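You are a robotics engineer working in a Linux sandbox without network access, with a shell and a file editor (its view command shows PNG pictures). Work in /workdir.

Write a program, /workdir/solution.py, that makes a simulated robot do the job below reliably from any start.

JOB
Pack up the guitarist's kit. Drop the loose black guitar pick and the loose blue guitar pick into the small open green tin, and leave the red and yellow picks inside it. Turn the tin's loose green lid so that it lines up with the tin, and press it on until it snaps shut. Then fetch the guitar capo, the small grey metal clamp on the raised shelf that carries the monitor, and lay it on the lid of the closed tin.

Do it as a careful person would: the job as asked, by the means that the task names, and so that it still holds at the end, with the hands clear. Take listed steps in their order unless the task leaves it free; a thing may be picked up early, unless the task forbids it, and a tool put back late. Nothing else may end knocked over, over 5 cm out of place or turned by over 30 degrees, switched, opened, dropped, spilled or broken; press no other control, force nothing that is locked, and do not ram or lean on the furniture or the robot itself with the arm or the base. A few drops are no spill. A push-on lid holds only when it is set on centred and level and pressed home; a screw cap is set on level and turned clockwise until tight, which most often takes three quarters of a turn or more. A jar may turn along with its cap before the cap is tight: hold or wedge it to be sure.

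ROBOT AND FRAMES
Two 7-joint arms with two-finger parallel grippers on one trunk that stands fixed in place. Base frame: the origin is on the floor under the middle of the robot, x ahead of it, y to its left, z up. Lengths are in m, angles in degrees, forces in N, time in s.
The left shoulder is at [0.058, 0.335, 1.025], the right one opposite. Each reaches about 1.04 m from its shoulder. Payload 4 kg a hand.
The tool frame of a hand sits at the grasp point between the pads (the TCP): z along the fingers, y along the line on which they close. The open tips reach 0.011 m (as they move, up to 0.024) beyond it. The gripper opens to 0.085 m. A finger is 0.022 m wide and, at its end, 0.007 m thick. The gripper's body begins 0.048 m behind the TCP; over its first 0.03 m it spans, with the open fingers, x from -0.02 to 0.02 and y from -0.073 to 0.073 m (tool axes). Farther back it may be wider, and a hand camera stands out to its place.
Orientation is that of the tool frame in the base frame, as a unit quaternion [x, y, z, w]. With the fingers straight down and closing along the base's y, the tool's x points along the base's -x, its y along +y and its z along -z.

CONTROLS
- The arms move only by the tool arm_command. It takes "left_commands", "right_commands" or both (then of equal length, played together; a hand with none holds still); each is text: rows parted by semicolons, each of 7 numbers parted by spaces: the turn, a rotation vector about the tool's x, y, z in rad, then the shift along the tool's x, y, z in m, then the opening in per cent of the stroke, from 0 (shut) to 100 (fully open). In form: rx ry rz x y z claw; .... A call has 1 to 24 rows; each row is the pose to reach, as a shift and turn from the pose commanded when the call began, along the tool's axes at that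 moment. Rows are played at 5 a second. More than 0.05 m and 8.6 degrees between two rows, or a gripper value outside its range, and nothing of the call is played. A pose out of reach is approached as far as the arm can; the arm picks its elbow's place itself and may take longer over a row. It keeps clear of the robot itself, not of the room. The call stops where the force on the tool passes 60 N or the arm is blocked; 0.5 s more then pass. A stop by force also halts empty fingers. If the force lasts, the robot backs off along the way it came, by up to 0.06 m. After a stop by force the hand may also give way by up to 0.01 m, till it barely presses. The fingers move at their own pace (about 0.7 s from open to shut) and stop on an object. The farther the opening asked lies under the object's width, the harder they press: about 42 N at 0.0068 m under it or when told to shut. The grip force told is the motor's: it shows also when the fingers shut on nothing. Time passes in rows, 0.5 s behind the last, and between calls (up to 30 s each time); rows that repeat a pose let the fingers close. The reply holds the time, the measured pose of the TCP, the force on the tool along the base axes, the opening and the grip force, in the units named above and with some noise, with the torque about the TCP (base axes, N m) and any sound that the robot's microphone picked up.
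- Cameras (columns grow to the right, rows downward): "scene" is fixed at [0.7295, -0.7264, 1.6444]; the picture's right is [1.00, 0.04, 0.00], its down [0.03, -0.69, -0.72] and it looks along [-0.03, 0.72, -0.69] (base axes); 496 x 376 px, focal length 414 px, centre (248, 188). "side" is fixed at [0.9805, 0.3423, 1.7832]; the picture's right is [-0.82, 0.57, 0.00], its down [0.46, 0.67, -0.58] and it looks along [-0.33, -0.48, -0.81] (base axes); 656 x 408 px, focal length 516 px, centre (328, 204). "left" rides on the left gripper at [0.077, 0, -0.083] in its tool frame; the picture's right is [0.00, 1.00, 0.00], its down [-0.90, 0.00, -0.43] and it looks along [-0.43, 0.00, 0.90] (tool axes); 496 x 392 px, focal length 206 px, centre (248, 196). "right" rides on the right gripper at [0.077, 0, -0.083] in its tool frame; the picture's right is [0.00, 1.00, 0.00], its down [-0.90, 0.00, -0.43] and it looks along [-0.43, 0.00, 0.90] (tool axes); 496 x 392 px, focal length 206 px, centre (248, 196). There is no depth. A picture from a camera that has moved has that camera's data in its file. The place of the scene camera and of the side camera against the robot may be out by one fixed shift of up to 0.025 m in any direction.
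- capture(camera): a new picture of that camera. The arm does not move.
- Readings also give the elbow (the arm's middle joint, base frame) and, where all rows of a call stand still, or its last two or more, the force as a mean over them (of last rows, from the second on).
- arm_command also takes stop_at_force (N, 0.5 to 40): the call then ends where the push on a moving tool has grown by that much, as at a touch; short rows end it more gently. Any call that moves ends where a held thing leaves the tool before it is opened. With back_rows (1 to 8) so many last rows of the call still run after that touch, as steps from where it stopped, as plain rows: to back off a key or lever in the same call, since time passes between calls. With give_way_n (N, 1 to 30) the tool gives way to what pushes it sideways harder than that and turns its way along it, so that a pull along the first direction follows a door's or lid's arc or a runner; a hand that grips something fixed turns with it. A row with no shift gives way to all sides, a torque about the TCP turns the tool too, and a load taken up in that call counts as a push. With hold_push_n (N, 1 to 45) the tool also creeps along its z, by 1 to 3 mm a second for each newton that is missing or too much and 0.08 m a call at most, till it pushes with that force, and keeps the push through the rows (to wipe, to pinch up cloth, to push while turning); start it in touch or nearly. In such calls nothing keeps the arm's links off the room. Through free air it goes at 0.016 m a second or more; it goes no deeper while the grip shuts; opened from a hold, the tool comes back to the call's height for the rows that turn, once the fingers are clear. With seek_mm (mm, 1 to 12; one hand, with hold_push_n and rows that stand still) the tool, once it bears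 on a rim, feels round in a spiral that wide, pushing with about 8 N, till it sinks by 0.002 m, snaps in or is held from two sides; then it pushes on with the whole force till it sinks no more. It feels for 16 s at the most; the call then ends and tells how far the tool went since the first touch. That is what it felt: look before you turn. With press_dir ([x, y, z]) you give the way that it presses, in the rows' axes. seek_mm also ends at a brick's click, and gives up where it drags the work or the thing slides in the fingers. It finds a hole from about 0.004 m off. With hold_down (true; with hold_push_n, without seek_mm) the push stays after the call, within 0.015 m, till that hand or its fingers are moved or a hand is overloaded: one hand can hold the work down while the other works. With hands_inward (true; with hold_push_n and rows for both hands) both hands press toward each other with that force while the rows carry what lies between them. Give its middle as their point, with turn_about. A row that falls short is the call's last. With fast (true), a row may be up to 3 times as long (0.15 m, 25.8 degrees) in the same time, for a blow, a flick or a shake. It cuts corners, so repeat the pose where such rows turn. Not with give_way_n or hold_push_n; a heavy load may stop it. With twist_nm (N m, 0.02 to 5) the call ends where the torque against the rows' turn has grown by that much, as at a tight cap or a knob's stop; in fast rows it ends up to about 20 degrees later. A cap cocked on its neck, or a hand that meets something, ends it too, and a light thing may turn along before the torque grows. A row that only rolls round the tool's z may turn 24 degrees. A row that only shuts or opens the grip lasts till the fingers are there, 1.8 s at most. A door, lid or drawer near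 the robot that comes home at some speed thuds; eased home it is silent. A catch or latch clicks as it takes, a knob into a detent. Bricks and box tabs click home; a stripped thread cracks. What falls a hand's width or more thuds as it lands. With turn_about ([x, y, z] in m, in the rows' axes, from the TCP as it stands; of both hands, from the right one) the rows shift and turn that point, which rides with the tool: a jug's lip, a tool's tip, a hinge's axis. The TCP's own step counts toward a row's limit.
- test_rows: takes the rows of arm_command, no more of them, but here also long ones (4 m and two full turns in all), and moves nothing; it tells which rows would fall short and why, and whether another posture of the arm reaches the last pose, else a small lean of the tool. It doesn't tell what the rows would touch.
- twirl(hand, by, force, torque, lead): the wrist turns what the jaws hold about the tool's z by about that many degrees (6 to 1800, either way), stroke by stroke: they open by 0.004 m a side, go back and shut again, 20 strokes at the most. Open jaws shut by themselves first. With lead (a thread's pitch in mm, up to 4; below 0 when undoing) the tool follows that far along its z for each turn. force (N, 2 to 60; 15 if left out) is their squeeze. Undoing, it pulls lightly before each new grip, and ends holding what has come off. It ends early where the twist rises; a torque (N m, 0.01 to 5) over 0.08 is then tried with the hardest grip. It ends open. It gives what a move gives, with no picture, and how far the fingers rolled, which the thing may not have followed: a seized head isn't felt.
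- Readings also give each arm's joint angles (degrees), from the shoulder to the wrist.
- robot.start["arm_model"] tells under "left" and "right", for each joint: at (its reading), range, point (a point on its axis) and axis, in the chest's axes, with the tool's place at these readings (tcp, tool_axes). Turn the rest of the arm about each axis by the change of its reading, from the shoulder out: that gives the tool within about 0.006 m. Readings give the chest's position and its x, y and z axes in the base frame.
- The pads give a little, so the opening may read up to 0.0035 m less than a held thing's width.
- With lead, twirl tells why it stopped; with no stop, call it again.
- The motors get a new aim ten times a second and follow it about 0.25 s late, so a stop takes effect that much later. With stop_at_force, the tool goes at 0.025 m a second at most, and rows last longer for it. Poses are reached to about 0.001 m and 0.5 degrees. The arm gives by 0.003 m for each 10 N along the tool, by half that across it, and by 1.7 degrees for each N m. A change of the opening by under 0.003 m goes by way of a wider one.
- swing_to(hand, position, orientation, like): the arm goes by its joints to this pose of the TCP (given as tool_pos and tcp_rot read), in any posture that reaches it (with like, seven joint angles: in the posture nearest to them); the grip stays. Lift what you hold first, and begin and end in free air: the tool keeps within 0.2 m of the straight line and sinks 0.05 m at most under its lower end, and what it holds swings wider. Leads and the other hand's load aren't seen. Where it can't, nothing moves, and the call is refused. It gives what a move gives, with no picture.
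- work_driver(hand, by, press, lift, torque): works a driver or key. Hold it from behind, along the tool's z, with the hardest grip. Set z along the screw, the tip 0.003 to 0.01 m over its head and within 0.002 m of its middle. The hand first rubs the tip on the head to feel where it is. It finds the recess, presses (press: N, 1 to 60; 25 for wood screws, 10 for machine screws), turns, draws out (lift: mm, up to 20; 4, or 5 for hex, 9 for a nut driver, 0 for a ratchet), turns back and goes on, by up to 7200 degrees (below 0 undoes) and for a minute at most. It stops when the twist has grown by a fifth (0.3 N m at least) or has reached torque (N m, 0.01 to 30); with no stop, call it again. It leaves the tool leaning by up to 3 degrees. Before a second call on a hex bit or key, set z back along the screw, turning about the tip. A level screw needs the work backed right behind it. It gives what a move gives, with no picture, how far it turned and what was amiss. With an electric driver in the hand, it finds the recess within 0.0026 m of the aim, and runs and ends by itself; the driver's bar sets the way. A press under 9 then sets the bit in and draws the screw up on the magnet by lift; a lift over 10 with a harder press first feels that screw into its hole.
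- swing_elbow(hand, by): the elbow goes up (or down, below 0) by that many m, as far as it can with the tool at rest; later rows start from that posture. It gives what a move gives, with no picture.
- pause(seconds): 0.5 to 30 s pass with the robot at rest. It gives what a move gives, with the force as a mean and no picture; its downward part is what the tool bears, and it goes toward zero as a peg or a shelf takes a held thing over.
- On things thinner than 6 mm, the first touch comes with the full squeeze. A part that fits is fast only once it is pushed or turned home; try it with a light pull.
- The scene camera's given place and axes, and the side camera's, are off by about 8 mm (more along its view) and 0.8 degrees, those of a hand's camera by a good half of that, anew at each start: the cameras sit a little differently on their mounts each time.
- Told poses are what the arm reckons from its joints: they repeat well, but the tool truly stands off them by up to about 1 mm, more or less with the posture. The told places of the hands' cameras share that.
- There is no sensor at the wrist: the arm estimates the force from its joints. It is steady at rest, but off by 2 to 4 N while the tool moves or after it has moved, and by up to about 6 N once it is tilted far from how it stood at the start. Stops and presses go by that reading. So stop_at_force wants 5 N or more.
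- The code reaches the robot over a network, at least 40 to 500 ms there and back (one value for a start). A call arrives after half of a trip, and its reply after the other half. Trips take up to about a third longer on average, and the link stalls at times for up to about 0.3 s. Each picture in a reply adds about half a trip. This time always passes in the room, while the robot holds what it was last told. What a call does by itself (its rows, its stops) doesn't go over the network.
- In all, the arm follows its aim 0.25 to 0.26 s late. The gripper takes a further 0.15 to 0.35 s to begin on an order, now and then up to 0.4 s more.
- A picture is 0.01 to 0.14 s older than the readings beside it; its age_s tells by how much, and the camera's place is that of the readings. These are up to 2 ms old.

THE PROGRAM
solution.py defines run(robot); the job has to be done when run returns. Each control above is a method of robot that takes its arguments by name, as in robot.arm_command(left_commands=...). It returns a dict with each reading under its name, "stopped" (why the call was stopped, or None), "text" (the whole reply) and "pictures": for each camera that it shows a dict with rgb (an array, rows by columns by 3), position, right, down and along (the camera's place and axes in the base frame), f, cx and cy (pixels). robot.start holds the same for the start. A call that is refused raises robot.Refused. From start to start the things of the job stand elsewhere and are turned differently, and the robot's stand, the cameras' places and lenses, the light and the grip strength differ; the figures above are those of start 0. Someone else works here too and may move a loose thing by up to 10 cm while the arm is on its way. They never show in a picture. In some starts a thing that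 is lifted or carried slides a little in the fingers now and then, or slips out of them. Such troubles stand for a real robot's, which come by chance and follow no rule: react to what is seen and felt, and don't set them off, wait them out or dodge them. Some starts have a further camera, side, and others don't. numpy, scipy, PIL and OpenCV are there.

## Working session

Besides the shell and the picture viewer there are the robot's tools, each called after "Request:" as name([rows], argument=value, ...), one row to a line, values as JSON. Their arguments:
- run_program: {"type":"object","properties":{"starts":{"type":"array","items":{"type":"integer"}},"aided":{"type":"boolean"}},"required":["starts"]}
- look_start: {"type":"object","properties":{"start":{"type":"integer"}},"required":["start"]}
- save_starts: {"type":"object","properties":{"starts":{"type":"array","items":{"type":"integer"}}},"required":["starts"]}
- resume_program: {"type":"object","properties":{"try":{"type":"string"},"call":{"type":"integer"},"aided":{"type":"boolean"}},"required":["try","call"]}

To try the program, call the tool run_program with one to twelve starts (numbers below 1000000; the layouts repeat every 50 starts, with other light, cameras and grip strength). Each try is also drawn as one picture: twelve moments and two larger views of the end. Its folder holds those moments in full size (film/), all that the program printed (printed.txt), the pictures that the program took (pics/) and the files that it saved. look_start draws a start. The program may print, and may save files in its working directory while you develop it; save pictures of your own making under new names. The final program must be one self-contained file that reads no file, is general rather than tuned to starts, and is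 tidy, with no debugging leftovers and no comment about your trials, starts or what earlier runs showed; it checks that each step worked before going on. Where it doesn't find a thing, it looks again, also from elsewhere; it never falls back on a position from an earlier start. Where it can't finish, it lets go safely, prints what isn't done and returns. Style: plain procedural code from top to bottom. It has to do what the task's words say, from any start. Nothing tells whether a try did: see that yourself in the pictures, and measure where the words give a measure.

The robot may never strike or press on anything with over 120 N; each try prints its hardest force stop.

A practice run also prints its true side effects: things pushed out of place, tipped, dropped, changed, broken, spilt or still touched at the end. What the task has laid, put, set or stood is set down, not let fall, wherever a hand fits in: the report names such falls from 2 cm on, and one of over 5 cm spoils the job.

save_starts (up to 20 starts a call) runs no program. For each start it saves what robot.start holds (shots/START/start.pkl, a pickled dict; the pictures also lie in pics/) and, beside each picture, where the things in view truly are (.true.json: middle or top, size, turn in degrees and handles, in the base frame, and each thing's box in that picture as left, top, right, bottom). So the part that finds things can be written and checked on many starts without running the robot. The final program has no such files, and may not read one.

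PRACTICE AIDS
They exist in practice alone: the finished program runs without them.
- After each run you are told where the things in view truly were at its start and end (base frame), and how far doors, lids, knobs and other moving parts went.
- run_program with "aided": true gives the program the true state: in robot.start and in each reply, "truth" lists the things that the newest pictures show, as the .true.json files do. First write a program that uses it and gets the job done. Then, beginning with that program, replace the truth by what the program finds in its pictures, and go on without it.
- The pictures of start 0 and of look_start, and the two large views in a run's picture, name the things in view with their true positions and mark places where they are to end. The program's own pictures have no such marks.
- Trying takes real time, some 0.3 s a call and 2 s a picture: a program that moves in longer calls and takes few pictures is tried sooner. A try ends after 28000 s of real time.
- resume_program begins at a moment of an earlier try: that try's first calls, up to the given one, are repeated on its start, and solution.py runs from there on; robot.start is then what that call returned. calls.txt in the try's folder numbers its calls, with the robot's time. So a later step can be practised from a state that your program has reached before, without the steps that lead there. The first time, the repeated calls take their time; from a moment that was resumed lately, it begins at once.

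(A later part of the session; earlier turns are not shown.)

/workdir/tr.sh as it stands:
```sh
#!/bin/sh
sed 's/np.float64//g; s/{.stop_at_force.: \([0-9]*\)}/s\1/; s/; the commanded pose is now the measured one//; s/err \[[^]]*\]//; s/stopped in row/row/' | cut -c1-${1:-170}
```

Request:
run_program(starts=[85,166,131,159,125,160,189,169,129,130,183,165], aided=true)

```text
start 85: the program ran to its end; ended at 261 s after 139 calls; force stops 0; side effects: none; picture: runs/065_start85/film.png
truly, at the start (base frame, m): guitar pick middle [0.695, 0.057, 0.821], turned 4.0 degrees; pick tin middle [0.539, -0.049, 0.83], turned -67.0 degrees; guitar pick middle [0.845, 0.132, 0.821], turned 106.0 degrees; guitar capo middle [0.988, -0.308, 0.987], turned -93.0 degrees; tin lid middle [0.63, 0.2, 0.824], turned -90.0 degrees; guitar pick middle [0.524, -0.057, 0.825], turned 23.0 degrees; guitar pick middle [0.557, -0.043, 0.825], turned 23.0 degrees
truly, at the end (base frame, m): guitar pick middle [0.547, -0.049, 0.826], turned -39.0 degrees; pick tin middle [0.547, -0.051, 0.83], turned -67.0 degrees; guitar pick middle [0.548, -0.049, 0.827], turned 141.0 degrees; guitar capo middle [0.549, -0.045, 0.852], turned -49.0 degrees; tin lid middle [0.547, -0.051, 0.838], turned -67.0 degrees; gel wrist rest middle [0.596, -0.61, 0.828]; pop filter middle [0.378, -0.865, 1.02], turned to -0.0 degrees (shut 0.0, open -60.0); keypad zero key middle [0.71, -0.472, 0.827], slid to -0.0 (shut 0.0, open 0.002); forward arrow key middle [0.71, -0.44, 0.827], slid to -0.0 (shut 0.0, open 0.002); down arrow key middle [0.71, -0.421, 0.827], slid to -0.0 (shut 0.0, open 0.002); back arrow key middle [0.71, -0.403, 0.827], slid to -0.0 (shut 0.0, open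 0.002); second ctrl key middle [0.71, -0.376, 0.827], slid to -0.0 (shut 0.0, open 0.002); keypad enter key middle [0.719, -0.517, 0.827], slid to -0.0 (shut 0.0, open 0.002); second fn key middle [0.71, -0.353, 0.827], slid to -0.0 (shut 0.0, open 0.002); keypad one key middle [0.728, -0.462, 0.827], slid to -0.0 (shut 0.0, open 0.002); keypad two key middle [0.728, -0.481, 0.827], slid to -0.0 (shut 0.0, open 0.002)
truly, parts that move: forward arrow key slides from 0 (shut) to 2 (open) mm: -0 at the start, -0 to -0 on the way, -0 at the end; keypad zero key slides from 0 (shut) to 2 (open) mm: -0 at the start, -0 to -0 on the way, -0 at the end; down arrow key slides from 0 (shut) to 2 (open) mm: -0 at the start, -0 to -0 on the way, -0 at the end; back arrow key slides from 0 (shut) to 2 (open) mm: -0 at the start, -0 to -0 on the way, -0 at the end; second ctrl key slides from 0 (shut) to 2 (open) mm: -0 at the start, -0 to -0 on the way, -0 at the end; pop filter turns from 0 (shut) to -60 (open) degrees: -0 at the start, -0 to -0 on the way, -0 at the end; second fn key slides from 0 (shut) to 2 (open) mm: -0 at the start, -0 to -0 on the way, -0 at the end; keypad enter key slides from 0 (shut) to 2 (open) mm: -0 at the start, -0 to -0 on the way, -0 at the end
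Done.

start 166: the program ran to its end; ended at 255 s after 138 calls; force stops 0; side effects: none; picture: runs/065_start166/film.png
truly, at the start (base frame, m): guitar pick middle [0.775, 0.161, 0.821], turned 131.0 degrees; pick tin middle [0.532, 0.055, 0.83], turned 51.0 degrees; guitar pick middle [0.726, 0.378, 0.821], turned 156.0 degrees; guitar capo middle [0.988, -0.308, 0.987], turned -93.0 degrees; tin lid middle [0.63, 0.2, 0.824], turned -90.0 degrees; guitar pick middle [0.518, 0.068, 0.825], turned 141.0 degrees; guitar pick middle [0.546, 0.046, 0.825], turned 141.0 degrees
truly, at the end (base frame, m): guitar pick middle [0.536, 0.057, 0.826], turned 151.0 degrees; pick tin middle [0.537, 0.057, 0.83], turned 51.0 degrees; guitar pick middle [0.536, 0.06, 0.827], turned 149.0 degrees; guitar capo middle [0.535, 0.061, 0.852], turned -39.0 degrees; tin lid middle [0.537, 0.057, 0.838], turned -129.0 degrees; gel wrist rest middle [0.596, -0.61, 0.828]; keypad zero key middle [0.71, -0.472, 0.827], slid to -0.0 (shut 0.0, open 0.002); pop filter middle [0.378, -0.865, 1.02], turned to -0.0 degrees (shut 0.0, open -60.0); back arrow key middle [0.71, -0.403, 0.827], slid to -0.0 (shut 0.0, open 0.002); second ctrl key middle [0.71, -0.376, 0.827], slid to -0.0 (shut 0.0, open 0.002); keypad enter key middle [0.719, -0.517, 0.827], slid to -0.0 (shut 0.0, open 0.002); second fn key middle [0.71, -0.353, 0.827], slid to -0.0 (shut 0.0, open 0.002); menu key middle [0.71, -0.332, 0.827], slid to -0.0 (shut 0.0, open 0.002); second shift key middle [0.728, -0.364, 0.827], slid to -0.0 (shut 0.0, open 0.002); second alt key middle [0.71, -0.309, 0.827], slid to -0.0 (shut 0.0, open 0.002); instant print middle [0.825, 0.472, 0.981],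 turned -86.0 degrees
truly, parts that move: keypad zero key slides from 0 (shut) to 2 (open) mm: -0 at the start, -0 to -0 on the way, -0 at the end; back arrow key slides from 0 (shut) to 2 (open) mm: -0 at the start, -0 to -0 on the way, -0 at the end; second ctrl key slides from 0 (shut) to 2 (open) mm: -0 at the start, -0 to -0 on the way, -0 at the end; pop filter turns from 0 (shut) to -60 (open) degrees: -0 at the start, -0 to -0 on the way, -0 at the end; second fn key slides from 0 (shut) to 2 (open) mm: -0 at the start, -0 to -0 on the way, -0 at the end; keypad enter key slides from 0 (shut) to 2 (open) mm: -0 at the start, -0 to -0 on the way, -0 at the end; menu key slides from 0 (shut) to 2 (open) mm: -0 at the start, -0 to -0 on the way, -0 at the end; second shift key slides from 0 (shut) to 2 (open) mm: -0 at the start, -0 to -0 on the way, -0 at the end
Done.

start 131: the program ran to its end; ended at 212 s after 97 calls; force stops 0; side effects: none; picture: runs/065_start131/film.png
truly, at the start (base frame, m): guitar pick middle [0.722, -0.02, 0.821], turned -71.0 degrees; pick tin middle [0.539, -0.011, 0.83], turned -179.0 degrees; guitar pick middle [0.728, 0.134, 0.821], turned 114.0 degrees; guitar capo middle [0.988, -0.258, 0.987], turned -93.0 degrees; tin lid middle [0.63, 0.25, 0.824], turned -90.0 degrees; guitar pick middle [0.537, -0.03, 0.825], turned -89.0 degrees
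truly, at the end (base frame, m): guitar pick middle [0.548, -0.014, 0.826], turned -35.0 degrees; pick tin middle [0.548, -0.012, 0.83], turned -179.0 degrees; guitar pick middle [0.548, -0.012, 0.827], turned 145.0 degrees; guitar capo middle [0.548, -0.009, 0.852], turned -69.0 degrees; tin lid middle [0.548, -0.012, 0.838], turned -179.0 degrees; gel wrist rest middle [0.596, -0.559, 0.828]; pop filter middle [0.378, -0.815, 1.02], turned to -0.0 degrees (shut 0.0, open -60.0); keypad zero key middle [0.71, -0.421, 0.827], slid to -0.0 (shut 0.0, open 0.002); keypad enter key middle [0.719, -0.467, 0.827], slid to -0.0 (shut 0.0, open 0.002); second ctrl key middle [0.71, -0.325, 0.827], slid to -0.0 (shut 0.0, open 0.002); second fn key middle [0.71, -0.303, 0.827], slid to -0.0 (shut 0.0, open 0.002); instant print middle [0.825, 0.522, 0.981], turned -86.0 degrees; menu key middle [0.71, -0.282, 0.827], slid to -0.0 (shut 0.0, open 0.002)
truly, parts that move: pop filter turns from 0 (shut) to -60 (open) degrees: -0 at the start, -0 to -0 on the way, -0 at the end; keypad zero key slides from 0 (shut) to 2 (open) mm: -0 at the start, -0 to -0 on the way, -0 at the end; keypad enter key slides from 0 (shut) to 2 (open) mm: -0 at the start, -0 to -0 on the way, -0 at the end; second ctrl key slides from 0 (shut) to 2 (open) mm: -0 at the start, -0 to -0 on the way, -0 at the end; second fn key slides from 0 (shut) to 2 (open) mm: -0 at the start, -0 to -0 on the way, -0 at the end; menu key slides from 0 (shut) to 2 (open) mm: -0 at the start, -0 to -0 on the way, -0 at the end; ctrl key slides from 0 (shut) to 2 (open) mm: -0 at the start, -0 to -0 on the way, -0 at the end; bass knob turns from 0 (shut) to 270 (open) degrees: 135 at the start, 135 to 135 on the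 way, 135 at the end
Done.

start 159: the program ran to its end; ended at 191 s after 101 calls; force stops 0; side effects: none; picture: runs/065_start159/film.png
truly, at the start (base frame, m): guitar pick middle [0.638, -0.051, 0.821], turned -27.0 degrees; pick tin middle [0.551, 0.043, 0.83], turned 19.0 degrees; guitar pick middle [0.621, 0.06, 0.821], turned 97.0 degrees; guitar capo middle [0.988, -0.358, 0.987], turned -93.0 degrees; tin lid middle [0.63, 0.15, 0.824], turned -90.0 degrees; guitar pick middle [0.547, 0.061, 0.825], turned 109.0 degrees; guitar pick middle [0.558, 0.027, 0.825], turned 109.0 degrees
truly, at the end (base frame, m): guitar pick middle [0.56, 0.038, 0.826], turned -30.0 degrees; pick tin middle [0.56, 0.038, 0.83], turned 20.0 degrees; guitar pick middle [0.562, 0.037, 0.827], turned 149.0 degrees; guitar capo middle [0.562, 0.043, 0.852], turned -59.0 degrees; tin lid middle [0.56, 0.038, 0.838], turned -160.0 degrees; gel wrist rest middle [0.596, -0.66, 0.828]; second ctrl key middle [0.71, -0.426, 0.827], slid to -0.0 (shut 0.0, open 0.002); second fn key middle [0.71, -0.403, 0.827], slid to -0.0 (shut 0.0, open 0.002); keypad zero key middle [0.71, -0.522, 0.827], slid to -0.0 (shut 0.0, open 0.002); menu key middle [0.71, -0.382, 0.827], slid to -0.0 (shut 0.0, open 0.002); second alt key middle [0.71, -0.359, 0.827], slid to -0.0 (shut 0.0, open 0.002); second shift key middle [0.728, -0.414, 0.827], slid to -0.0 (shut 0.0, open 0.002); keypad enter key middle [0.719, -0.567, 0.827], slid to -0.0 (shut 0.0, open 0.002); slash key middle [0.728, -0.38, 0.827], slid to -0.0 (shut 0.0, open 0.002); dot key middle [0.728, -0.361, 0.827], slid to -0.0 (shut 0.0, open 0.002); comma key middle [0.728, -0.343, 0.827],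 slid to -0.0 (shut 0.0, open 0.002)
truly, parts that move: back arrow key slides from 0 (shut) to 2 (open) mm: -0 at the start, -0 to -0 on the way, -0 at the end; second ctrl key slides from 0 (shut) to 2 (open) mm: -0 at the start, -0 to -0 on the way, -0 at the end; down arrow key slides from 0 (shut) to 2 (open) mm: -0 at the start, -0 to -0 on the way, -0 at the end; forward arrow key slides from 0 (shut) to 2 (open) mm: -0 at the start, -0 to -0 on the way, -0 at the end; second fn key slides from 0 (shut) to 2 (open) mm: -0 at the start, -0 to -0 on the way, -0 at the end; menu key slides from 0 (shut) to 2 (open) mm: -0 at the start, -0 to -0 on the way, -0 at the end; keypad zero key slides from 0 (shut) to 2 (open) mm: -0 at the start, -0 to -0 on the way, -0 at the end; second alt key slides from 0 (shut) to 2 (open) mm: -0 at the start, -0 to -0 on the way, -0 at the end
Done.

start 125: the program ran to its end; ended at 234 s after 118 calls; force stops 0; side effects: none; picture: runs/065_start125/film.png
truly, at the start (base frame, m): guitar pick middle [0.78, -0.031, 0.821], turned -59.0 degrees; pick tin middle [0.554, 0.026, 0.83], turned 108.0 degrees; guitar pick middle [0.692, 0.017, 0.821], turned -102.0 degrees; guitar capo middle [0.988, -0.308, 0.987], turned -93.0 degrees; tin lid middle [0.63, 0.2, 0.824], turned -90.0 degrees
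truly, at the end (base frame, m): guitar pick middle [0.56, 0.021, 0.826], turned -32.0 degrees; pick tin middle [0.56, 0.022, 0.83], turned 109.0 degrees; guitar pick middle [0.559, 0.022, 0.827], turned -144.0 degrees; guitar capo middle [0.56, 0.023, 0.852], turned -39.0 degrees; tin lid middle [0.56, 0.022, 0.838], turned -71.0 degrees; gel wrist rest middle [0.596, -0.61, 0.828]; keypad zero key middle [0.71, -0.472, 0.827], slid to -0.0 (shut 0.0, open 0.002); pop filter middle [0.378, -0.865, 1.02], turned to -0.0 degrees (shut 0.0, open -60.0); keypad enter key middle [0.719, -0.517, 0.827], slid to -0.0 (shut 0.0, open 0.002); menu key middle [0.71, -0.332, 0.827], slid to -0.0 (shut 0.0, open 0.002); second shift key middle [0.728, -0.364, 0.827], slid to -0.0 (shut 0.0, open 0.002); second alt key middle [0.71, -0.309, 0.827], slid to -0.0 (shut 0.0, open 0.002); instant print middle [0.825, 0.472, 0.981], turned -86.0 degrees; slash key middle [0.728, -0.33, 0.827], slid to -0.0 (shut 0.0, open 0.002); enter key middle [0.746, -0.369, 0.827], slid to -0.0 (shut 0.0, open 0.002)
truly, parts that move: keypad zero key slides from 0 (shut) to 2 (open) mm: -0 at the start, -0 to -0 on the way, -0 at the end; second ctrl key slides from 0 (shut) to 2 (open) mm: -0 at the start, -0 to -0 on the way, -0 at the end; pop filter turns from 0 (shut) to -60 (open) degrees: -0 at the start, -0 to -0 on the way, -0 at the end; keypad enter key slides from 0 (shut) to 2 (open) mm: -0 at the start, -0 to -0 on the way, -0 at the end; menu key slides from 0 (shut) to 2 (open) mm: -0 at the start, -0 to -0 on the way, -0 at the end; second shift key slides from 0 (shut) to 2 (open) mm: -0 at the start, -0 to -0 on the way, -0 at the end; second alt key slides from 0 (shut) to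 2 (open) mm: -0 at the start, -0 to -0 on the way, -0 at the end; slash key slides from 0 (shut) to 2 (open) mm: -0 at the start, -0 to -0 on the way, -0 at the end
Done.

start 160: the program ran to its end; ended at 184 s after 98 calls; force stops 0; side effects: none; picture: runs/065_start160/film.png
truly, at the start (base frame, m): guitar pick middle [0.813, -0.067, 0.821], turned 39.0 degrees; pick tin middle [0.557, 0.021, 0.83], turned 97.0 degrees; guitar pick middle [0.774, -0.011, 0.821], turned -168.0 degrees; guitar capo middle [0.988, -0.308, 0.987], turned -93.0 degrees; tin lid middle [0.63, 0.2, 0.824], turned -90.0 degrees; guitar pick middle [0.538, 0.02, 0.825], turned -173.0 degrees; guitar pick middle [0.574, 0.025, 0.825], turned -173.0 degrees
truly, at the end (base frame, m): guitar pick middle [0.561, 0.023, 0.825], turned 38.0 degrees; pick tin middle [0.559, 0.022, 0.83], turned 100.0 degrees; guitar pick middle [0.559, 0.023, 0.827], turned -143.0 degrees; guitar capo middle [0.559, 0.026, 0.852], turned -39.0 degrees; tin lid middle [0.559, 0.022, 0.838], turned -80.0 degrees; gel wrist rest middle [0.596, -0.61, 0.828]; keypad zero key middle [0.71, -0.472, 0.827], slid to -0.0 (shut 0.0, open 0.002); pop filter middle [0.378, -0.865, 1.02], turned to -0.0 degrees (shut 0.0, open -60.0); down arrow key middle [0.71, -0.421, 0.827], slid to -0.0 (shut 0.0, open 0.002); back arrow key middle [0.71, -0.403, 0.827], slid to -0.0 (shut 0.0, open 0.002); second ctrl key middle [0.71, -0.376, 0.827], slid to -0.0 (shut 0.0, open 0.002); keypad enter key middle [0.719, -0.517, 0.827], slid to -0.0 (shut 0.0, open 0.002); second fn key middle [0.71, -0.353, 0.827], slid to -0.0 (shut 0.0, open 0.002); up arrow key middle [0.728, -0.421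, 0.827], slid to -0.0 (shut 0.0, open 0.002); menu key middle [0.71, -0.332, 0.827], slid to -0.0 (shut 0.0, open 0.002); second shift key middle [0.728, -0.364, 0.827], slid to -0.0 (shut 0.0, open 0.002)
truly, parts that move: forward arrow key slides from 0 (shut) to 2 (open) mm: -0 at the start, -0 to -0 on the way, -0 at the end; keypad zero key slides from 0 (shut) to 2 (open) mm: -0 at the start, -0 to -0 on the way, -0 at the end; down arrow key slides from 0 (shut) to 2 (open) mm: -0 at the start, -0 to -0 on the way, -0 at the end; back arrow key slides from 0 (shut) to 2 (open) mm: -0 at the start, -0 to -0 on the way, -0 at the end; keypad dot key slides from 0 (shut) to 2 (open) mm: -0 at the start, -0 to -0 on the way, -0 at the end; second ctrl key slides from 0 (shut) to 2 (open) mm: -0 at the start, -0 to -0 on the way, -0 at the end; pop filter turns from 0 (shut) to -60 (open) degrees: -0 at the start, -0 to -0 on the way, -0 at the end; second fn key slides from 0 (shut) to 2 (open) mm: -0 at the start, -0 to -0 on the way, -0 at the end
Done.

start 189: the program ran to its end; ended at 216 s after 109 calls; force stops 0; side effects: none; picture: runs/065_start189/film.png
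truly, at the start (base frame, m): guitar pick middle [0.67, 0.067, 0.821], turned -158.0 degrees; pick tin middle [0.569, 0.003, 0.83], turned -33.0 degrees; guitar pick middle [0.873, 0.112, 0.821], turned 80.0 degrees; guitar capo middle [0.988, -0.308, 0.987], turned -93.0 degrees; tin lid middle [0.63, 0.2, 0.824], turned -90.0 degrees; guitar pick middle [0.561, -0.012, 0.825], turned 57.0 degrees; guitar pick middle [0.581, 0.018, 0.825], turned 57.0 degrees
truly, at the end (base frame, m): guitar pick middle [0.578, 0.007, 0.826], turned 148.0 degrees; pick tin middle [0.578, 0.005, 0.83], turned -32.0 degrees; guitar pick middle [0.586, 0.004, 0.827], turned 86.0 degrees; guitar capo middle [0.579, 0.007, 0.853], turned -70.0 degrees; tin lid middle [0.577, 0.005, 0.839], turned -32.0 degrees; gel wrist rest middle [0.596, -0.609, 0.828]; keypad zero key middle [0.71, -0.471, 0.827], slid to -0.0 (shut 0.0, open 0.002); pop filter middle [0.378, -0.865, 1.02], turned to -0.0 degrees (shut 0.0, open -60.0); forward arrow key middle [0.71, -0.439, 0.827], slid to -0.0 (shut 0.0, open 0.002); down arrow key middle [0.71, -0.421, 0.827], slid to -0.0 (shut 0.0, open 0.002); keypad dot key middle [0.71, -0.499, 0.827], slid to -0.0 (shut 0.0, open 0.002); back arrow key middle [0.71, -0.403, 0.827], slid to -0.0 (shut 0.0, open 0.002); second ctrl key middle [0.71, -0.375, 0.827], slid to -0.0 (shut 0.0, open 0.002); keypad enter key middle [0.719, -0.517, 0.827], slid to -0.0 (shut 0.0, open 0.002); second fn key middle [0.71, -0.353, 0.827], slid to -0.0 (shut 0.0, open 0.002); keypad one key middle [0.728, -0.462, 0.827], slid to -0.0 (shut 0.0, open 0.002)
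truly, parts that move: forward arrow key slides from 0 (shut) to 2 (open) mm: -0 at the start, -0 to -0 on the way, -0 at the end; down arrow key slides from 0 (shut) to 2 (open) mm: -0 at the start, -0 to -0 on the way, -0 at the end; keypad zero key slides from 0 (shut) to 2 (open) mm: -0 at the start, -0 to -0 on the way, -0 at the end; back arrow key slides from 0 (shut) to 2 (open) mm: -0 at the start, -0 to -0 on the way, -0 at the end; keypad dot key slides from 0 (shut) to 2 (open) mm: -0 at the start, -0 to -0 on the way, -0 at the end; second ctrl key slides from 0 (shut) to 2 (open) mm: -0 at the start, -0 to -0 on the way, -0 at the end; second fn key slides from 0 (shut) to 2 (open) mm: -0 at the start, -0 to -0 on the way, -0 at the end; pop filter turns from 0 (shut) to -60 (open) degrees: -0 at the start, -0 to -0 on the way, -0 at the end
Done.

start 169: the program ran to its end; ended at 185 s after 93 calls; force stops 0; side effects: none; picture: runs/065_start169/film.png
truly, at the start (base frame, m): guitar pick middle [0.543, -0.126, 0.821], turned 87.0 degrees; pick tin middle [0.574, 0.046, 0.83], turned 3.0 degrees; guitar pick middle [0.685, 0.013, 0.821], turned -73.0 degrees; guitar capo middle [0.988, -0.358, 0.987], turned -93.0 degrees; tin lid middle [0.63, 0.15, 0.824], turned -90.0 degrees; guitar pick middle [0.575, 0.065, 0.825], turned 93.0 degrees; guitar pick middle [0.577, 0.029, 0.825], turned 93.0 degrees; fn key middle [0.71, -0.204, 0.827], slid to -0.0 (shut 0.0, open 0.002); ctrl key middle [0.71, -0.178, 0.827], slid to -0.0 (shut 0.0, open 0.002); alt key middle [0.71, -0.227, 0.827], slid to -0.0 (shut 0.0, open 0.002)
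truly, at the end (base frame, m): guitar pick middle [0.57, 0.033, 0.826], turned -143.0 degrees; pick tin middle [0.581, 0.042, 0.83], turned 4.0 degrees; guitar pick middle [0.58, 0.041, 0.827], turned -29.0 degrees; guitar capo middle [0.582, 0.043, 0.853], turned -69.0 degrees; tin lid middle [0.581, 0.043, 0.839], turned -176.0 degrees; gel wrist rest middle [0.596, -0.66, 0.828]; back arrow key middle [0.71, -0.453, 0.827], slid to -0.0 (shut 0.0, open 0.002); down arrow key middle [0.71, -0.471, 0.827], slid to -0.0 (shut 0.0, open 0.002); second ctrl key middle [0.71, -0.426, 0.827], slid to -0.0 (shut 0.0, open 0.002); second fn key middle [0.71, -0.403, 0.827], slid to -0.0 (shut 0.0, open 0.002); keypad zero key middle [0.71, -0.522, 0.827], slid to -0.0 (shut 0.0, open 0.002); menu key middle [0.71, -0.382, 0.827], slid to -0.0 (shut 0.0, open 0.002); second alt key middle [0.71, -0.359, 0.827], slid to -0.0 (shut 0.0, open 0.002); second shift key middle [0.728, -0.414, 0.827], slid to -0.0 (shut 0.0, open 0.002); keypad enter key middle [0.719, -0.567, 0.827], slid to -0.0 (shut 0.0, open 0.002); slash key middle [0.728, -0.38, 0.827], slid to -0.0 (shut 0.0, open 0.002)
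truly, parts that move: fn key slides from 0 (shut) to 2 (open) mm: -0 at the start, -0 to -0 on the way, -0 at the end; ctrl key slides from 0 (shut) to 2 (open) mm: -0 at the start, -0 to -0 on the way, -0 at the end; alt key slides from 0 (shut) to 2 (open) mm: -0 at the start, -0 to -0 on the way, -0 at the end; back arrow key slides from 0 (shut) to 2 (open) mm: -0 at the start, -0 to -0 on the way, -0 at the end; down arrow key slides from 0 (shut) to 2 (open) mm: -0 at the start, -0 to -0 on the way, -0 at the end; second ctrl key slides from 0 (shut) to 2 (open) mm: -0 at the start, -0 to -0 on the way, -0 at the end; forward arrow key slides from 0 (shut) to 2 (open) mm: -0 at the start, -0 to -0 on the way, -0 at the end; second fn key slides from 0 (shut) to 2 (open) mm: -0 at the start, -0 to -0 on the way, -0 at the end
Done.

start 129: the program ran to its end; ended at 228 s after 97 calls; force stops 0; side effects: none; picture: runs/065_start129/film.png
truly, at the start (base frame, m): guitar pick middle [0.516, 0.038, 0.821], turned -156.0 degrees; pick tin middle [0.602, 0.082, 0.83], turned 87.0 degrees; guitar pick middle [0.831, 0.098, 0.821], turned 140.0 degrees; guitar capo middle [0.988, -0.308, 0.987], turned -93.0 degrees; tin lid middle [0.63, 0.2, 0.824], turned -90.0 degrees; guitar pick middle [0.583, 0.085, 0.825], turned 177.0 degrees; guitar pick middle [0.619, 0.083, 0.825], turned 177.0 degrees
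truly, at the end (base frame, m): guitar pick middle [0.604, 0.08, 0.825], turned -142.0 degrees; pick tin middle [0.605, 0.08, 0.83], turned 88.0 degrees; guitar pick middle [0.605, 0.08, 0.827], turned 155.0 degrees; guitar capo middle [0.6, 0.086, 0.852], turned -39.0 degrees; tin lid middle [0.605, 0.08, 0.838], turned -93.0 degrees; gel wrist rest middle [0.596, -0.61, 0.828]; keypad zero key middle [0.71, -0.472, 0.827], slid to -0.0 (shut 0.0, open 0.002); pop filter middle [0.378, -0.865, 1.02], turned to -0.0 degrees (shut 0.0, open -60.0); second ctrl key middle [0.71, -0.376, 0.827], slid to -0.0 (shut 0.0, open 0.002); keypad enter key middle [0.719, -0.517, 0.827], slid to -0.0 (shut 0.0, open 0.002); second fn key middle [0.71, -0.353, 0.827], slid to -0.0 (shut 0.0, open 0.002); menu key middle [0.71, -0.332, 0.827], slid to -0.0 (shut 0.0, open 0.002); second shift key middle [0.728, -0.364, 0.827], slid to -0.0 (shut 0.0, open 0.002); second alt key middle [0.71, -0.309, 0.827], slid to -0.0 (shut 0.0, open 0.002); instant print middle [0.825, 0.472, 0.981], turned -86.0 degrees; slash key middle [0.728, -0.33, 0.827], slid to -0.0 (shut 0.0, open 0.002)
truly, parts that move: keypad zero key slides from 0 (shut) to 2 (open) mm: -0 at the start, -0 to -0 on the way, -0 at the end; down arrow key slides from 0 (shut) to 2 (open) mm: -0 at the start, -0 to -0 on the way, -0 at the end; back arrow key slides from 0 (shut) to 2 (open) mm: -0 at the start, -0 to -0 on the way, -0 at the end; second ctrl key slides from 0 (shut) to 2 (open) mm: -0 at the start, -0 to -0 on the way, -0 at the end; second fn key slides from 0 (shut) to 2 (open) mm: -0 at the start, -0 to -0 on the way, -0 at the end; pop filter turns from 0 (shut) to -60 (open) degrees: -0 at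 the start, -0 to -0 on the way, -0 at the end; keypad enter key slides from 0 (shut) to 2 (open) mm: -0 at the start, -0 to -0 on the way, -0 at the end; up arrow key slides from 0 (shut) to 2 (open) mm: -0 at the start, -0 to -0 on the way, -0 at the end
Done.

start 130: the program ran to its end; ended at 249 s after 134 calls; force stops 0; side effects: none; picture: runs/065_start130/film.png
truly, at the start (base frame, m): guitar pick middle [0.744, -0.029, 0.821], turned 117.0 degrees; pick tin middle [0.608, 0.032, 0.83], turned 16.0 degrees; guitar pick middle [0.747, 0.155, 0.821], turned 62.0 degrees; guitar capo middle [0.988, -0.308, 0.987], turned -93.0 degrees; tin lid middle [0.63, 0.2, 0.824], turned -90.0 degrees; guitar pick middle [0.605, 0.051, 0.825], turned 106.0 degrees; guitar pick middle [0.614, 0.016, 0.825], turned 106.0 degrees
truly, at the end (base frame, m): guitar pick middle [0.619, 0.033, 0.825], turned 152.0 degrees; pick tin middle [0.618, 0.033, 0.83], turned 18.0 degrees; guitar pick middle [0.618, 0.032, 0.827], turned -27.0 degrees; guitar capo middle [0.618, 0.037, 0.852], turned -69.0 degrees; tin lid middle [0.618, 0.033, 0.838], turned -162.0 degrees; gel wrist rest middle [0.596, -0.61, 0.828]; keypad zero key middle [0.71, -0.472, 0.827], slid to -0.0 (shut 0.0, open 0.002); forward arrow key middle [0.71, -0.44, 0.827], slid to -0.0 (shut 0.0, open 0.002); pop filter middle [0.378, -0.865, 1.02], turned to -0.0 degrees (shut 0.0, open -60.0); down arrow key middle [0.71, -0.421, 0.827], slid to -0.0 (shut 0.0, open 0.002); keypad dot key middle [0.71, -0.499, 0.827], slid to -0.0 (shut 0.0, open 0.002); back arrow key middle [0.71, -0.403, 0.827], slid to -0.0 (shut 0.0, open 0.002); second ctrl key middle [0.71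, -0.376, 0.827], slid to -0.0 (shut 0.0, open 0.002); keypad enter key middle [0.719, -0.517, 0.827], slid to -0.0 (shut 0.0, open 0.002); second fn key middle [0.71, -0.353, 0.827], slid to -0.0 (shut 0.0, open 0.002); menu key middle [0.71, -0.332, 0.827], slid to -0.0 (shut 0.0, open 0.002)
truly, parts that move: down arrow key slides from 0 (shut) to 2 (open) mm: -0 at the start, -0 to -0 on the way, -0 at the end; keypad zero key slides from 0 (shut) to 2 (open) mm: -0 at the start, -0 to -0 on the way, -0 at the end; back arrow key slides from 0 (shut) to 2 (open) mm: -0 at the start, -0 to -0 on the way, -0 at the end; keypad dot key slides from 0 (shut) to 2 (open) mm: -0 at the start, -0 to -0 on the way, -0 at the end; second ctrl key slides from 0 (shut) to 2 (open) mm: -0 at the start, -0 to -0 on the way, -0 at the end; second fn key slides from 0 (shut) to 2 (open) mm: -0 at the start, -0 to -0 on the way, -0 at the end; pop filter turns from 0 (shut) to -60 (open) degrees: -0 at the start, -0 to -0 on the way, -0 at the end; keypad enter key slides from 0 (shut) to 2 (open) mm: -0 at the start, -0 to -0 on the way, -0 at the end
Done.

start 183: the program ran to its end; ended at 239 s after 124 calls; force stops 0; side effects: none; picture: runs/065_start183/film.png
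truly, at the start (base frame, m): guitar pick middle [0.716, 0.09, 0.821], turned -95.0 degrees; pick tin middle [0.61, -0.03, 0.83], turned -113.0 degrees; guitar pick middle [0.814, -0.036, 0.821], turned 73.0 degrees; guitar capo middle [0.988, -0.308, 0.987], turned -93.0 degrees; tin lid middle [0.63, 0.2, 0.824], turned -90.0 degrees; guitar pick middle [0.594, -0.025, 0.825], turned -23.0 degrees; guitar pick middle [0.627, -0.039, 0.825], turned -23.0 degrees
truly, at the end (base frame, m): guitar pick middle [0.613, -0.031, 0.826], turned -150.0 degrees; pick tin middle [0.613, -0.033, 0.83], turned -112.0 degrees; guitar pick middle [0.614, -0.033, 0.827], turned 32.0 degrees; guitar capo middle [0.614, -0.028, 0.853], turned -49.0 degrees; tin lid middle [0.613, -0.034, 0.839], turned -112.0 degrees; gel wrist rest middle [0.596, -0.61, 0.828]; keypad zero key middle [0.71, -0.472, 0.827], slid to -0.0 (shut 0.0, open 0.002); pop filter middle [0.378, -0.865, 1.02], turned to -0.0 degrees (shut 0.0, open -60.0); forward arrow key middle [0.71, -0.44, 0.827], slid to -0.0 (shut 0.0, open 0.002); down arrow key middle [0.71, -0.421, 0.827], slid to -0.0 (shut 0.0, open 0.002); back arrow key middle [0.71, -0.403, 0.827], slid to -0.0 (shut 0.0, open 0.002); second ctrl key middle [0.71, -0.376, 0.827], slid to -0.0 (shut 0.0, open 0.002); keypad enter key middle [0.719, -0.517, 0.827], slid to -0.0 (shut 0.0, open 0.002); second fn key middle [0.71, -0.353, 0.827], slid to -0.0 (shut 0.0, open 0.002); up arrow key middle [0.728, -0.421, 0.827], slid to -0.0 (shut 0.0, open 0.002); menu key middle [0.71, -0.332, 0.827], slid to -0.0 (shut 0.0, open 0.002)
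truly, parts that move: forward arrow key slides from 0 (shut) to 2 (open) mm: -0 at the start, -0 to -0 on the way, -0 at the end; keypad zero key slides from 0 (shut) to 2 (open) mm: -0 at the start, -0 to -0 on the way, -0 at the end; down arrow key slides from 0 (shut) to 2 (open) mm: -0 at the start, -0 to -0 on the way, -0 at the end; back arrow key slides from 0 (shut) to 2 (open) mm: -0 at the start, -0 to -0 on the way, -0 at the end; second ctrl key slides from 0 (shut) to 2 (open) mm: -0 at the start, -0 to -0 on the way, -0 at the end; pop filter turns from 0 (shut) to -60 (open) degrees: -0 at the start, -0 to -0 on the way, -0 at the end; second fn key slides from 0 (shut) to 2 (open) mm: -0 at the start, -0 to -0 on the way, -0 at the end; keypad enter key slides from 0 (shut) to 2 (open) mm: -0 at the start, -0 to -0 on the way, -0 at the end
Done.

start 165: the program ran to its end; ended at 185 s after 95 calls; force stops 0; side effects: none; picture: runs/065_start165/film.png
truly, at the start (base frame, m): guitar pick middle [0.527, -0.073, 0.821], turned 178.0 degrees; pick tin middle [0.629, -0.061, 0.83], turned 2.0 degrees; guitar pick middle [0.716, -0.129, 0.821], turned -118.0 degrees; guitar capo middle [0.988, -0.358, 0.987], turned -93.0 degrees; tin lid middle [0.63, 0.15, 0.824], turned -90.0 degrees; guitar pick middle [0.631, -0.078, 0.825], turned 92.0 degrees; guitar pick middle [0.63, -0.042, 0.825], turned 92.0 degrees; fn key middle [0.71, -0.203, 0.827], slid to -0.0 (shut 0.0, open 0.002); alt key middle [0.71, -0.226, 0.827], slid to -0.0 (shut 0.0, open 0.002); ctrl key middle [0.71, -0.178, 0.827], slid to -0.0 (shut 0.0, open 0.002)
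truly, at the end (base frame, m): guitar pick middle [0.634, -0.062, 0.826], turned -156.0 degrees; pick tin middle [0.635, -0.067, 0.83], turned 1.0 degrees; guitar pick middle [0.634, -0.065, 0.827], turned -155.0 degrees; guitar capo middle [0.636, -0.062, 0.853], turned -79.0 degrees; tin lid middle [0.635, -0.067, 0.839], turned -179.0 degrees; gel wrist rest middle [0.596, -0.659, 0.828]; second ctrl key middle [0.71, -0.425, 0.827], slid to -0.0 (shut 0.0, open 0.002); keypad zero key middle [0.71, -0.521, 0.827], slid to -0.0 (shut 0.0, open 0.002); menu key middle [0.71, -0.382, 0.827], slid to -0.0 (shut 0.0, open 0.002); second alt key middle [0.71, -0.359, 0.827], slid to -0.0 (shut 0.0, open 0.002); second shift key middle [0.728, -0.414, 0.827], slid to -0.0 (shut 0.0, open 0.002); keypad enter key middle [0.719, -0.567, 0.827], slid to -0.0 (shut 0.0, open 0.002); slash key middle [0.728, -0.38, 0.827], slid to -0.0 (shut 0.0, open 0.002); dot key middle [0.728, -0.361, 0.827], slid to -0.0 (shut 0.0, open 0.002); comma key middle [0.728, -0.343, 0.827], slid to -0.0 (shut 0.0, open 0.002); enter key middle [0.747, -0.419, 0.827], slid to -0.0 (shut 0.0, open 0.002)
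truly, parts that move: fn key slides from 0 (shut) to 2 (open) mm: -0 at the start, -0 to -0 on the way, -0 at the end; alt key slides from 0 (shut) to 2 (open) mm: -0 at the start, -0 to -0 on the way, -0 at the end; ctrl key slides from 0 (shut) to 2 (open) mm: -0 at the start, -0 to -0 on the way, -0 at the end; second ctrl key slides from 0 (shut) to 2 (open) mm: -0 at the start, -0 to -0 on the way, -0 at the end; menu key slides from 0 (shut) to 2 (open) mm: -0 at the start, -0 to -0 on the way, -0 at the end; keypad zero key slides from 0 (shut) to 2 (open) mm: -0 at the start, -0 to -0 on the way, -0 at the end; second alt key slides from 0 (shut) to 2 (open) mm: -0 at the start, -0 to -0 on the way, -0 at the end; keypad dot key slides from 0 (shut) to 2 (open) mm: -0 at the start, -0 to -0 on the way, -0 at the end
Done.
```

```bash
cd /workdir; ./sm.py '065*'; for s in 85 130; do echo == $s; sed -n '/^LID/,$p' runs/065_start$s/trace.txt | ./tr.sh 130 | head -60; done
```

```text
065_start85 t=254 looks 27 pbla- pbla+ c+ pblu+ c- pblu+ c+ L S:lid L snap+ S:capo C laid+ | Done.
065_start125 t=230 looks 23 pbla- pbla+ c+ pblu- pblu+ c+ L snap+ S:capo C C laid+ | Done.
065_start129 t=223 looks 20 pbla+ c+ pblu+ c+ L snap+ S:capo C laid+ | Done.
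065_start130 t=243 looks 26 pbla- pbla+ c+ pblu- pblu- pblu- pblu+ c+ L snap+ S:capo C laid+ | Done.
065_start131 t=206 looks 20 pbla+ c+ pblu+ c+ L snap+ S:capo C laid+ | Done.
065_start159 t=186 looks 22 pbla+ c+ pblu+ c+ L snap+ S:capo C laid+ | Done.
065_start160 t=178 looks 20 pbla+ c+ pblu+ c+ L snap+ S:capo C laid+ | Done.
065_start165 t=180 looks 20 pbla+ c+ pblu+ c+ L snap+ S:capo C laid+ | Done.
065_start166 t=249 looks 26 pbla- pbla+ c- pbla- pbla+ c+ pblu- pblu+ c+ L snap+ S:capo C laid+ | Done.
065_start169 t=179 looks 20 pbla+ c- pblu+ c+ L snap+ S:capo C laid+ | Done.
065_start183 t=232 looks 30 pbla+ c+ pblu+ c- pblu+ c+ L snap+ S:capo C laid+ | Done.
065_start189 t=211 looks 22 pbla- pbla- pbla+ c+ pblu+ c+ L snap+ S:capo C laid+ | Done.
== 85
LID ('left', (0.15625), (23.59375), 12)
  l t=144 [ 0.5383 -0.0493  0.89  ] 24 12  F [0.2, -0.4, -0.8] g 0.0852 0.0    J [60, 48, 33, 70, -14, 62, -55]
  l t=145 [ 0.5383 -0.0493  0.8719] 24 12  F [-0.7, -1.4, 0.6] g 0.0852 0.1    J [60, 49, 32, 71, -15, 60, -55]
LOOK 15 left inspect
   saw tin [ 0.5387 -0.0492  0.84   23.125 ] off [-0.3 -0.2] z 0.0 turn 0.1 tilt 0
  l t=146 [ 0.5383 -0.0493  0.89  ] 24 12  F [0.0, -1.2, -0.2] g 0.0852 0.1    J [60, 48, 32, 70, -14, 62, -55]
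  l t=149 [0.631  0.1994 0.89  ] 0 12  F [0.6, 0.1, 0.8] g 0.0852 0.1    J [27, 38, 21, 85, -14, 48, -3]
  l t=151 [0.631  0.1994 0.8749] 0 12  F [-0.8, -0.9, -1.3] g 0.0852 0.0    J [26, 39, 20, 86, -14, 45, -2]
LOOK 16 left inspect
   saw lid [0.6309 0.1999 0.828  0.1562] off [ 0.9 -0.1] z 1.0 turn 0.2 tilt 0
  l t=153 [0.6299 0.1993 0.8549] 0 12  F [1.0, -0.2, -1.1] g 0.0785 0.0   s8 J [26, 41, 20, 87, -15, 43, -2]
  l t=155 [0.6299 0.1993 0.8399] 0 12  F [0.3, -0.7, -1.9] g 0.0785 0.1   s5 J [26, 42, 19, 88, -15, 41, -2]
  l t=157 [0.6299 0.1993 0.8399] 0 12  F [-0.1, -0.3, -1.4] g 0.066 33.8    J [26, 42, 19, 88, -15, 41, -2]
  l t=158 [0.6299 0.1993 0.8739] 0 12  F [-0.4, 0.2, -2.3] g 0.0557 0.1    J [26, 40, 20, 86, -14, 46, -3]
  l t=160 [0.6299 0.1993 0.8739] 0 12  F [0.0, 0.0, -1.7] g 0.0715 0.1    J [26, 40, 20, 86, -14, 46, -3]
  l t=161 [0.6299 0.1993 0.89  ] 0 12  F [0.0, 0.2, -1.0] g 0.0715 0.1    J [26, 38, 20, 85, -14, 48, -3]
SEARCH lid
  l t=163 [0.52  0.12  0.955] -30 20  F [-0.6, 1.0, -0.4] g 0.0852 0.0    J [31, 19, 10, 105, -9, 37, 14]
LOOK 17 left lookouts
   saw tin [ 0.5388 -0.0512  0.84   23.125 ] off [-0.2 -2.2] z 0.0 turn 0.1 tilt 0
   saw lid [0.6311 0.1998 0.828  0.3125] off [ 1.1 -0.2] z 1.0 turn 0.3 tilt 0
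LID ('left', (0.3125), (23.125), 12)
  l t=166 [ 0.5381 -0.0515  0.89  ] 23 12  F [0.2, -0.7, -0.1] g 0.0852 0.0    J [60, 47, 32, 70, -14, 62, -56]
  l t=167 [ 0.5381 -0.0515  0.8719] 23 12  F [0.0, -1.0, 0.6] g 0.0852 0.1    J [59, 49, 31, 71, -14, 60, -55]
LOOK 18 left inspect
   saw tin [ 0.5395 -0.0489  0.84   23.2812] off [0.5 0.1] z 0.0 turn 0.3 tilt 0
  l t=169 [ 0.5381 -0.0515  0.89  ] 23 12  F [-0.1, -1.0, -0.7] g 0.0852 0.1    J [59, 47, 31, 70, -13, 62, -56]
  l t=171 [0.6303 0.1998 0.89  ] 0 12  F [0.0, -1.3, -0.4] g 0.0852 0.1    J [26, 38, 20, 85, -13, 48, -4]
  l t=172 [0.6303 0.1998 0.8749] 0 12  F [0.1, 0.3, 0.0] g 0.0852 0.1    J [26, 39, 19, 86, -14, 46, -4]
LOOK 19 left inspect
   saw lid [0.6314 0.1998 0.828  0.1562] off [ 1.4 -0.2] z 1.0 turn 0.2 tilt 0
  l t=174 [0.6301 0.2    0.8549] 0 12  F [-0.9, -0.1, 0.6] g 0.0785 0.0   s8 J [25, 41, 19, 87, -14, 43, -3]
  l t=176 [0.6301 0.2    0.8399] 0 12  F [1.2, -0.9, -0.5] g 0.0785 0.1   s5 J [25, 42, 18, 88, -14, 41, -3]
  l t=178 [0.6301 0.2    0.8399] 0 12  F [0.3, -0.8, 0.2] g 0.066 34.5    J [25, 42, 18, 88, -14, 41, -3]
  l t=179 [0.6301 0.2    0.8739] 0 12  F [1.2, 0.9, -0.9] g 0.066 34.5    J [26, 39, 19, 86, -13, 46, -4]
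  l t=182 [0.5505 0.0501 0.8739] -25 12  F [-1.2, -0.9, -0.4] g 0.066 34.4    J [38, 36, 12, 91, -10, 42, 3]
LOOK 20 left bring_lid
   saw lid [  0.5491   0.0503   0.8598 -24.5938] off [-0.9 -0.7] z -1.2 turn 0.4 tilt 0
  l t=185 [ 0.534  -0.0453  0.8721] 23 12  F [0.5, -1.0, -0.4] g 0.066 34.4    J [60, 48, 32, 73, -14, 59, -55]
  l t=188 [ 0.5465 -0.0503  0.8579] 23 12  F [-0.9, 0.8, 3.1] g 0.066 34.2   s9 J [58, 50, 31, 71, -14, 58, -55]
  l t=190 [ 0.5465 -0.0503  0.8541] 23 12  F [-0.8, 1.1, 2.1] g 0.066 34.4 TOUCH  s5 J [58, 50, 30, 71, -14, 59, -55]
  l t=191 [ 0.5472 -0.0503  0.859 ] 23 12  F [0.2, 0.9, 0.0] g 0.078 0.1    J [58, 50, 30, 71, -14, 59, -55]
  l t=192 [ 0.5472 -0.0503  0.889 ] 23 12  F [0.0, 0.0, -1.0] g 0.078 0.0    J [58, 48, 31, 68, -14, 62, -55]
  l t=194 [ 0.5472 -0.0503  0.889 ] 23 12  F [0.8, -1.0, -1.7] g 0.0 26.5    J [58, 48, 31, 69, -14, 62, -55]
  l t=196 [ 0.5498 -0.0486  0.8798] 23 12  F [-0.7, 0.2, 0.0] g 0.0 26.9   s8 J [58, 49, 31, 69, -14, 61, -55]
  l t=197 [ 0.5498 -0.0486  0.8658] 23 12  F [-0.2, -1.6, 1.2] g 0.0 24.9 TOUCH  s5 J [58, 49, 30, 70, -14, 60, -55]
  l t=200 [ 0.5499 -0.0489  0.8687] 23 12  F [-4.7, 4.1, 24.8] g 0.0 24.8  ['heard: snap'] {'hold_push_n': 25} J [58, 49, 30, 71, 
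  l t=201 [ 0.5514 -0.0494  0.9165] 23 12  F [0.4, -2.1, -0.7] g 0.0 27.1    J [58, 48, 31, 67, -13, 65, -55]
ASTRAY
SNAP True
  l t=203 [ 0.5434 -0.051   0.8839] 23 12  F [-0.6, -0.3, -0.4] g 0.0852 0.0    J [59, 48, 31, 70, -13, 61, -56]
LOOK 21 left inspect
   saw closed tin [ 0.5467 -0.0503  0.842  23.125 ] off [0.7 0.7] z 0.0 turn 0.1 tilt 0
SEARCH capo [ 0.9   -0.3    0.991]
  l t=205 [ 0.5434 -0.051   0.9   ] 23 12  F [-0.2, -1.4, -1.6] g 0.0852 0.0    J [59, 47, 31, 68, -13, 64, -56]
  l t=208 [0.4  0.46 1.1 ] 0 15  F [-0.4, -1.2, -0.1] g 0.0852 0.0    J [36, -9, 55, 103, 2, 68, 19]
UNWIND left None [-10.1  -3.5  15.4 101.8  -5.8  67.9  27.4]
  r t=215 [ 0.84 -0.3   1.06] 0 55  F [-2.1, -0.3, -1.9] g 0.0847 0.1    J [5, 35, 4, 79, 2, 11, -5]
LOOK 22 right search_capo
CAPO [  0.9867  -0.3099   0.991  355.75     1.    ] ('right', 0, 55)
== 130
LID ('left', (-0.15625), (-72.65625), 12)
  l t=162 [0.6136 0.0363 0.89  ] -73 12  F [-0.2, -1.1, -0.5] g 0.0852 0.2    J [16, 46, -16, 69, 3, 58, 45]
  l t=164 [0.6136 0.0363 0.8719] -73 12  F [0.6, -0.9, 0.2] g 0.0852 0.1    J [16, 47, -16, 70, 3, 55, 45]
LOOK 17 left inspect
   saw tin [  0.6131   0.0357   0.84   -72.8125] off [0.1 0.7] z 0.0 turn -0.8 tilt 0
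  l t=165 [0.6136 0.0363 0.89  ] -73 12  F [0.2, -0.4, 0.4] g 0.0852 0.2    J [16, 46, -16, 69, 3, 58, 45]
  l t=167 [0.629  0.1999 0.89  ] -0 12  F [1.5, -0.3, 0.4] g 0.0852 0.1    J [21, 37, 11, 85, -5, 47, -10]
  l t=168 [0.629  0.1999 0.8749] -0 12  F [0.0, -0.4, 0.9] g 0.0852 0.0    J [21, 38, 10, 86, -5, 45, -10]
LOOK 18 left inspect
   saw lid [ 0.6304  0.2003  0.828  -0.1562] off [0.4 0.3] z 1.0 turn -0.2 tilt 0
  l t=170 [0.6294 0.2009 0.8549] -0 12  F [0.8, 0.4, 1.8] g 0.0784 0.0   s8 J [20, 40, 10, 87, -5, 42, -9]
  l t=172 [0.6294 0.2009 0.8399] -0 12  F [0.4, -0.7, 1.5] g 0.0784 0.0   s5 J [20, 41, 10, 88, -6, 40, -9]
  l t=174 [0.6294 0.2009 0.8399] -0 12  F [0.3, -0.3, 0.8] g 0.066 37.3    J [20, 41, 10, 88, -6, 40, -9]
  l t=175 [0.6294 0.2009 0.8739] -0 12  F [0.3, -1.3, -1.0] g 0.066 37.1    J [20, 39, 10, 86, -5, 44, -10]
  l t=178 [0.5833 0.132  0.8739] -73 12  F [0.7, 0.4, 0.2] g 0.066 37.1    J [4, 40, -19, 85, 3, 49, 53]
LOOK 19 left bring_lid
   saw lid [  0.5835   0.1303   0.8618 -72.8125] off [-0.5  0.3] z -0.2 turn 0.2 tilt 0
  l t=180 [0.6067 0.0406 0.8701] -73 12  F [-0.4, -0.5, 0.5] g 0.066 37.7    J [14, 47, -17, 73, 4, 54, 45]
  l t=184 [0.6186 0.0344 0.8559] -73 12  F [0.0, 0.0, 0.7] g 0.066 37.3   s9 J [15, 49, -16, 70, 4, 54, 45]
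  l t=185 [0.6186 0.0344 0.8521] -73 12  F [-1.1, 1.0, 4.5] g 0.066 36.9   s5 J [15, 49, -16, 70, 4, 53, 45]
  l t=187 [0.6186 0.0344 0.8521] -73 12  F [-0.8, 0.1, 0.5] g 0.078 0.0    J [15, 49, -16, 70, 4, 54, 45]
  l t=188 [0.6186 0.0344 0.8821] -73 12  F [0.2, -0.9, 0.5] g 0.078 0.0    J [15, 47, -17, 69, 4, 57, 45]
  l t=190 [0.6186 0.0344 0.8821] -73 12  F [-0.2, -0.7, 0.6] g 0.0 20.2    J [15, 47, -17, 68, 4, 57, 45]
  l t=191 [0.6188 0.0286 0.8798] -73 12  F [-0.7, -0.1, 1.2] g 0.0 21.0   s8 J [16, 48, -16, 68, 4, 57, 44]
  l t=192 [0.6188 0.0286 0.8658] -73 12  F [1.1, 0.3, 1.5] g 0.0 27.8 TOUCH  s5 J [16, 48, -16, 69, 4, 56, 44]
  l t=194 [0.6194 0.0277 0.8694] -73 12  F [-4.0, 3.2, 25.4] g 0.0 28.1  ['heard: snap'] {'hold_push_n': 25} J [16, 49, -16, 69, 4
  l t=196 [0.6206 0.0272 0.9174] -72 12  F [-0.1, -0.6, 0.5] g 0.0 20.6    J [16, 47, -17, 65, 4, 61, 44]
ASTRAY
SNAP True
  l t=197 [0.6172 0.0341 0.8839] -73 12  F [-0.2, -0.4, 0.3] g 0.0852 0.0    J [15, 47, -17, 68, 4, 57, 45]
LOOK 20 left inspect
   saw closed tin [  0.6176   0.0345   0.842  -72.6562] off [-0.4  1.5] z 0.0 turn -0.7 tilt 0
SEARCH capo [ 0.9   -0.3    0.991]
  l t=198 [0.6172 0.0341 0.9   ] -73 12  F [-0.4, -0.8, 0.0] g 0.0852 0.1    J [15, 46, -17, 67, 4, 60, 45]
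  l t=202 [0.4  0.46 1.1 ] 0 15  F [0.3, -1.8, -0.5] g 0.0852 0.1    J [-21, -3, 6, 102, -7, 68, 29]
  r t=206 [ 0.84 -0.3   1.06] 0 55  F [0.4, 0.4, 0.5] g 0.0852 0.1    J [7, 35, 7, 79, -7, 11, 3]
LOOK 21 right search_capo
CAPO [ 0.9821 -0.3106  0.991  -3.75    1.    ] ('right', 0, 55)
  r t=208 [ 0.941  -0.3079  1.0251] -4 55  F [2.2, 0.0, 2.0] g 0.0852 0.1    J [9, 51, 14, 55, -8, 20, -3]
LOOK 22 right take_capo
   saw capo [  0.9859  -0.3108   0.991  356.4375   1.    ] off [-2.1 -2.8] z -9.0 turn -0.6 tilt 2
  r t=210 [ 0.9601 -0.3092  1.0171] -4 55  F [1.4, 0.2, 1.7] g 0.0852 0.0   s8 J [8, 55, 14, 49, -8, 23, -3]
  r t=212 [ 0.9601 -0.3092  0.9951] -4 55  F [1.6, 0.2, 2.1] g 0.0852 0.1   s5 J [8, 56, 13, 51, -9, 20, -3]
  r t=215 [ 0.9601 -0.3092  0.9951] -4 55  F [1.1, 0.1, 2.9] g 0.074 38.3    J [8, 56, 14, 51, -9, 20, -4]
  r t=216 [ 0.9601 -0.3092  1.0071] -4 55  F [1.3, 1.0, 0.0] g 0.074 37.8    J [8, 55, 14, 50, -8, 21, -4]
  r t=218 [ 0.84   -0.3092  1.0071] 0 55  F [2.3, -0.4, 0.9] g 0.074 37.8    J [4, 38, 4, 84, -6, 3, 4]
  r t=220 [ 0.84   -0.3092  0.8901] 0 55  F [2.6, 1.2, -0.4] g 0.074 37.7    J [3, 49, 1, 89, -6, -13, 4]
  r t=222 [ 0.66   -0.29    0.8901] 7 55  F [2.3, 0.0, 0.0] g 0.074 37.5    J [-5, 36, -8, 125, 2, -36, 5]
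  r t=225 [ 0.5508 -0.0651  0.8901] 38 55  F [2.1, -1.1, 0.4] g 0.074 37.6    J [6, 36, -19, 132, 12, -39, 9]
LOOK 23 right bring_capo
  r t=228 [ 0.485  -0.089   0.8901] 20 55  F [2.2, -0.2, -0.1] g 0.074 37.6    J [38, 32, -2, 144, -21, -51, 3]
LOOK 24 right bring_capo
   saw closed tin [  0.6162   0.0337   0.842  -72.1875] off [-1.8  0.7] z 0.0 turn -0.2 tilt 0
  r t=231 [0.5916 0.0248 0.8901] 20 55  F [1.4, -0.6, -0.3] g 0.074 37.9    J [45, 39, 4, 116, -33, -31, 14]
  r t=234 [0.5916 0.0248 0.8561] 20 55  F [1.0, 0.1, 1.5] g 0.074 37.6 TOUCH  s5 J [44, 43, 2, 116, -30, -36, 11]
LAID True
  r t=236 [0.5913 0.0253 0.8594] 20 55  F [1.0, 0.0, 1.1] g 0.0852 0.1    J [44, 43, 2, 116, -30, -36, 11]
  r t=237 [0.5913 0.0253 0.89  ] 20 55  F [1.3, 0.4, 0.6] g 0.0852 0.0    J [45, 39, 4, 116, -33, -31, 14]
LOOK 25 right lay_capo
   saw capo [ 0.6184  0.0348  0.858  20.3125  1.    ] off [ 0.4 -2.2] z -6.0 turn -0.7 tilt 2
```

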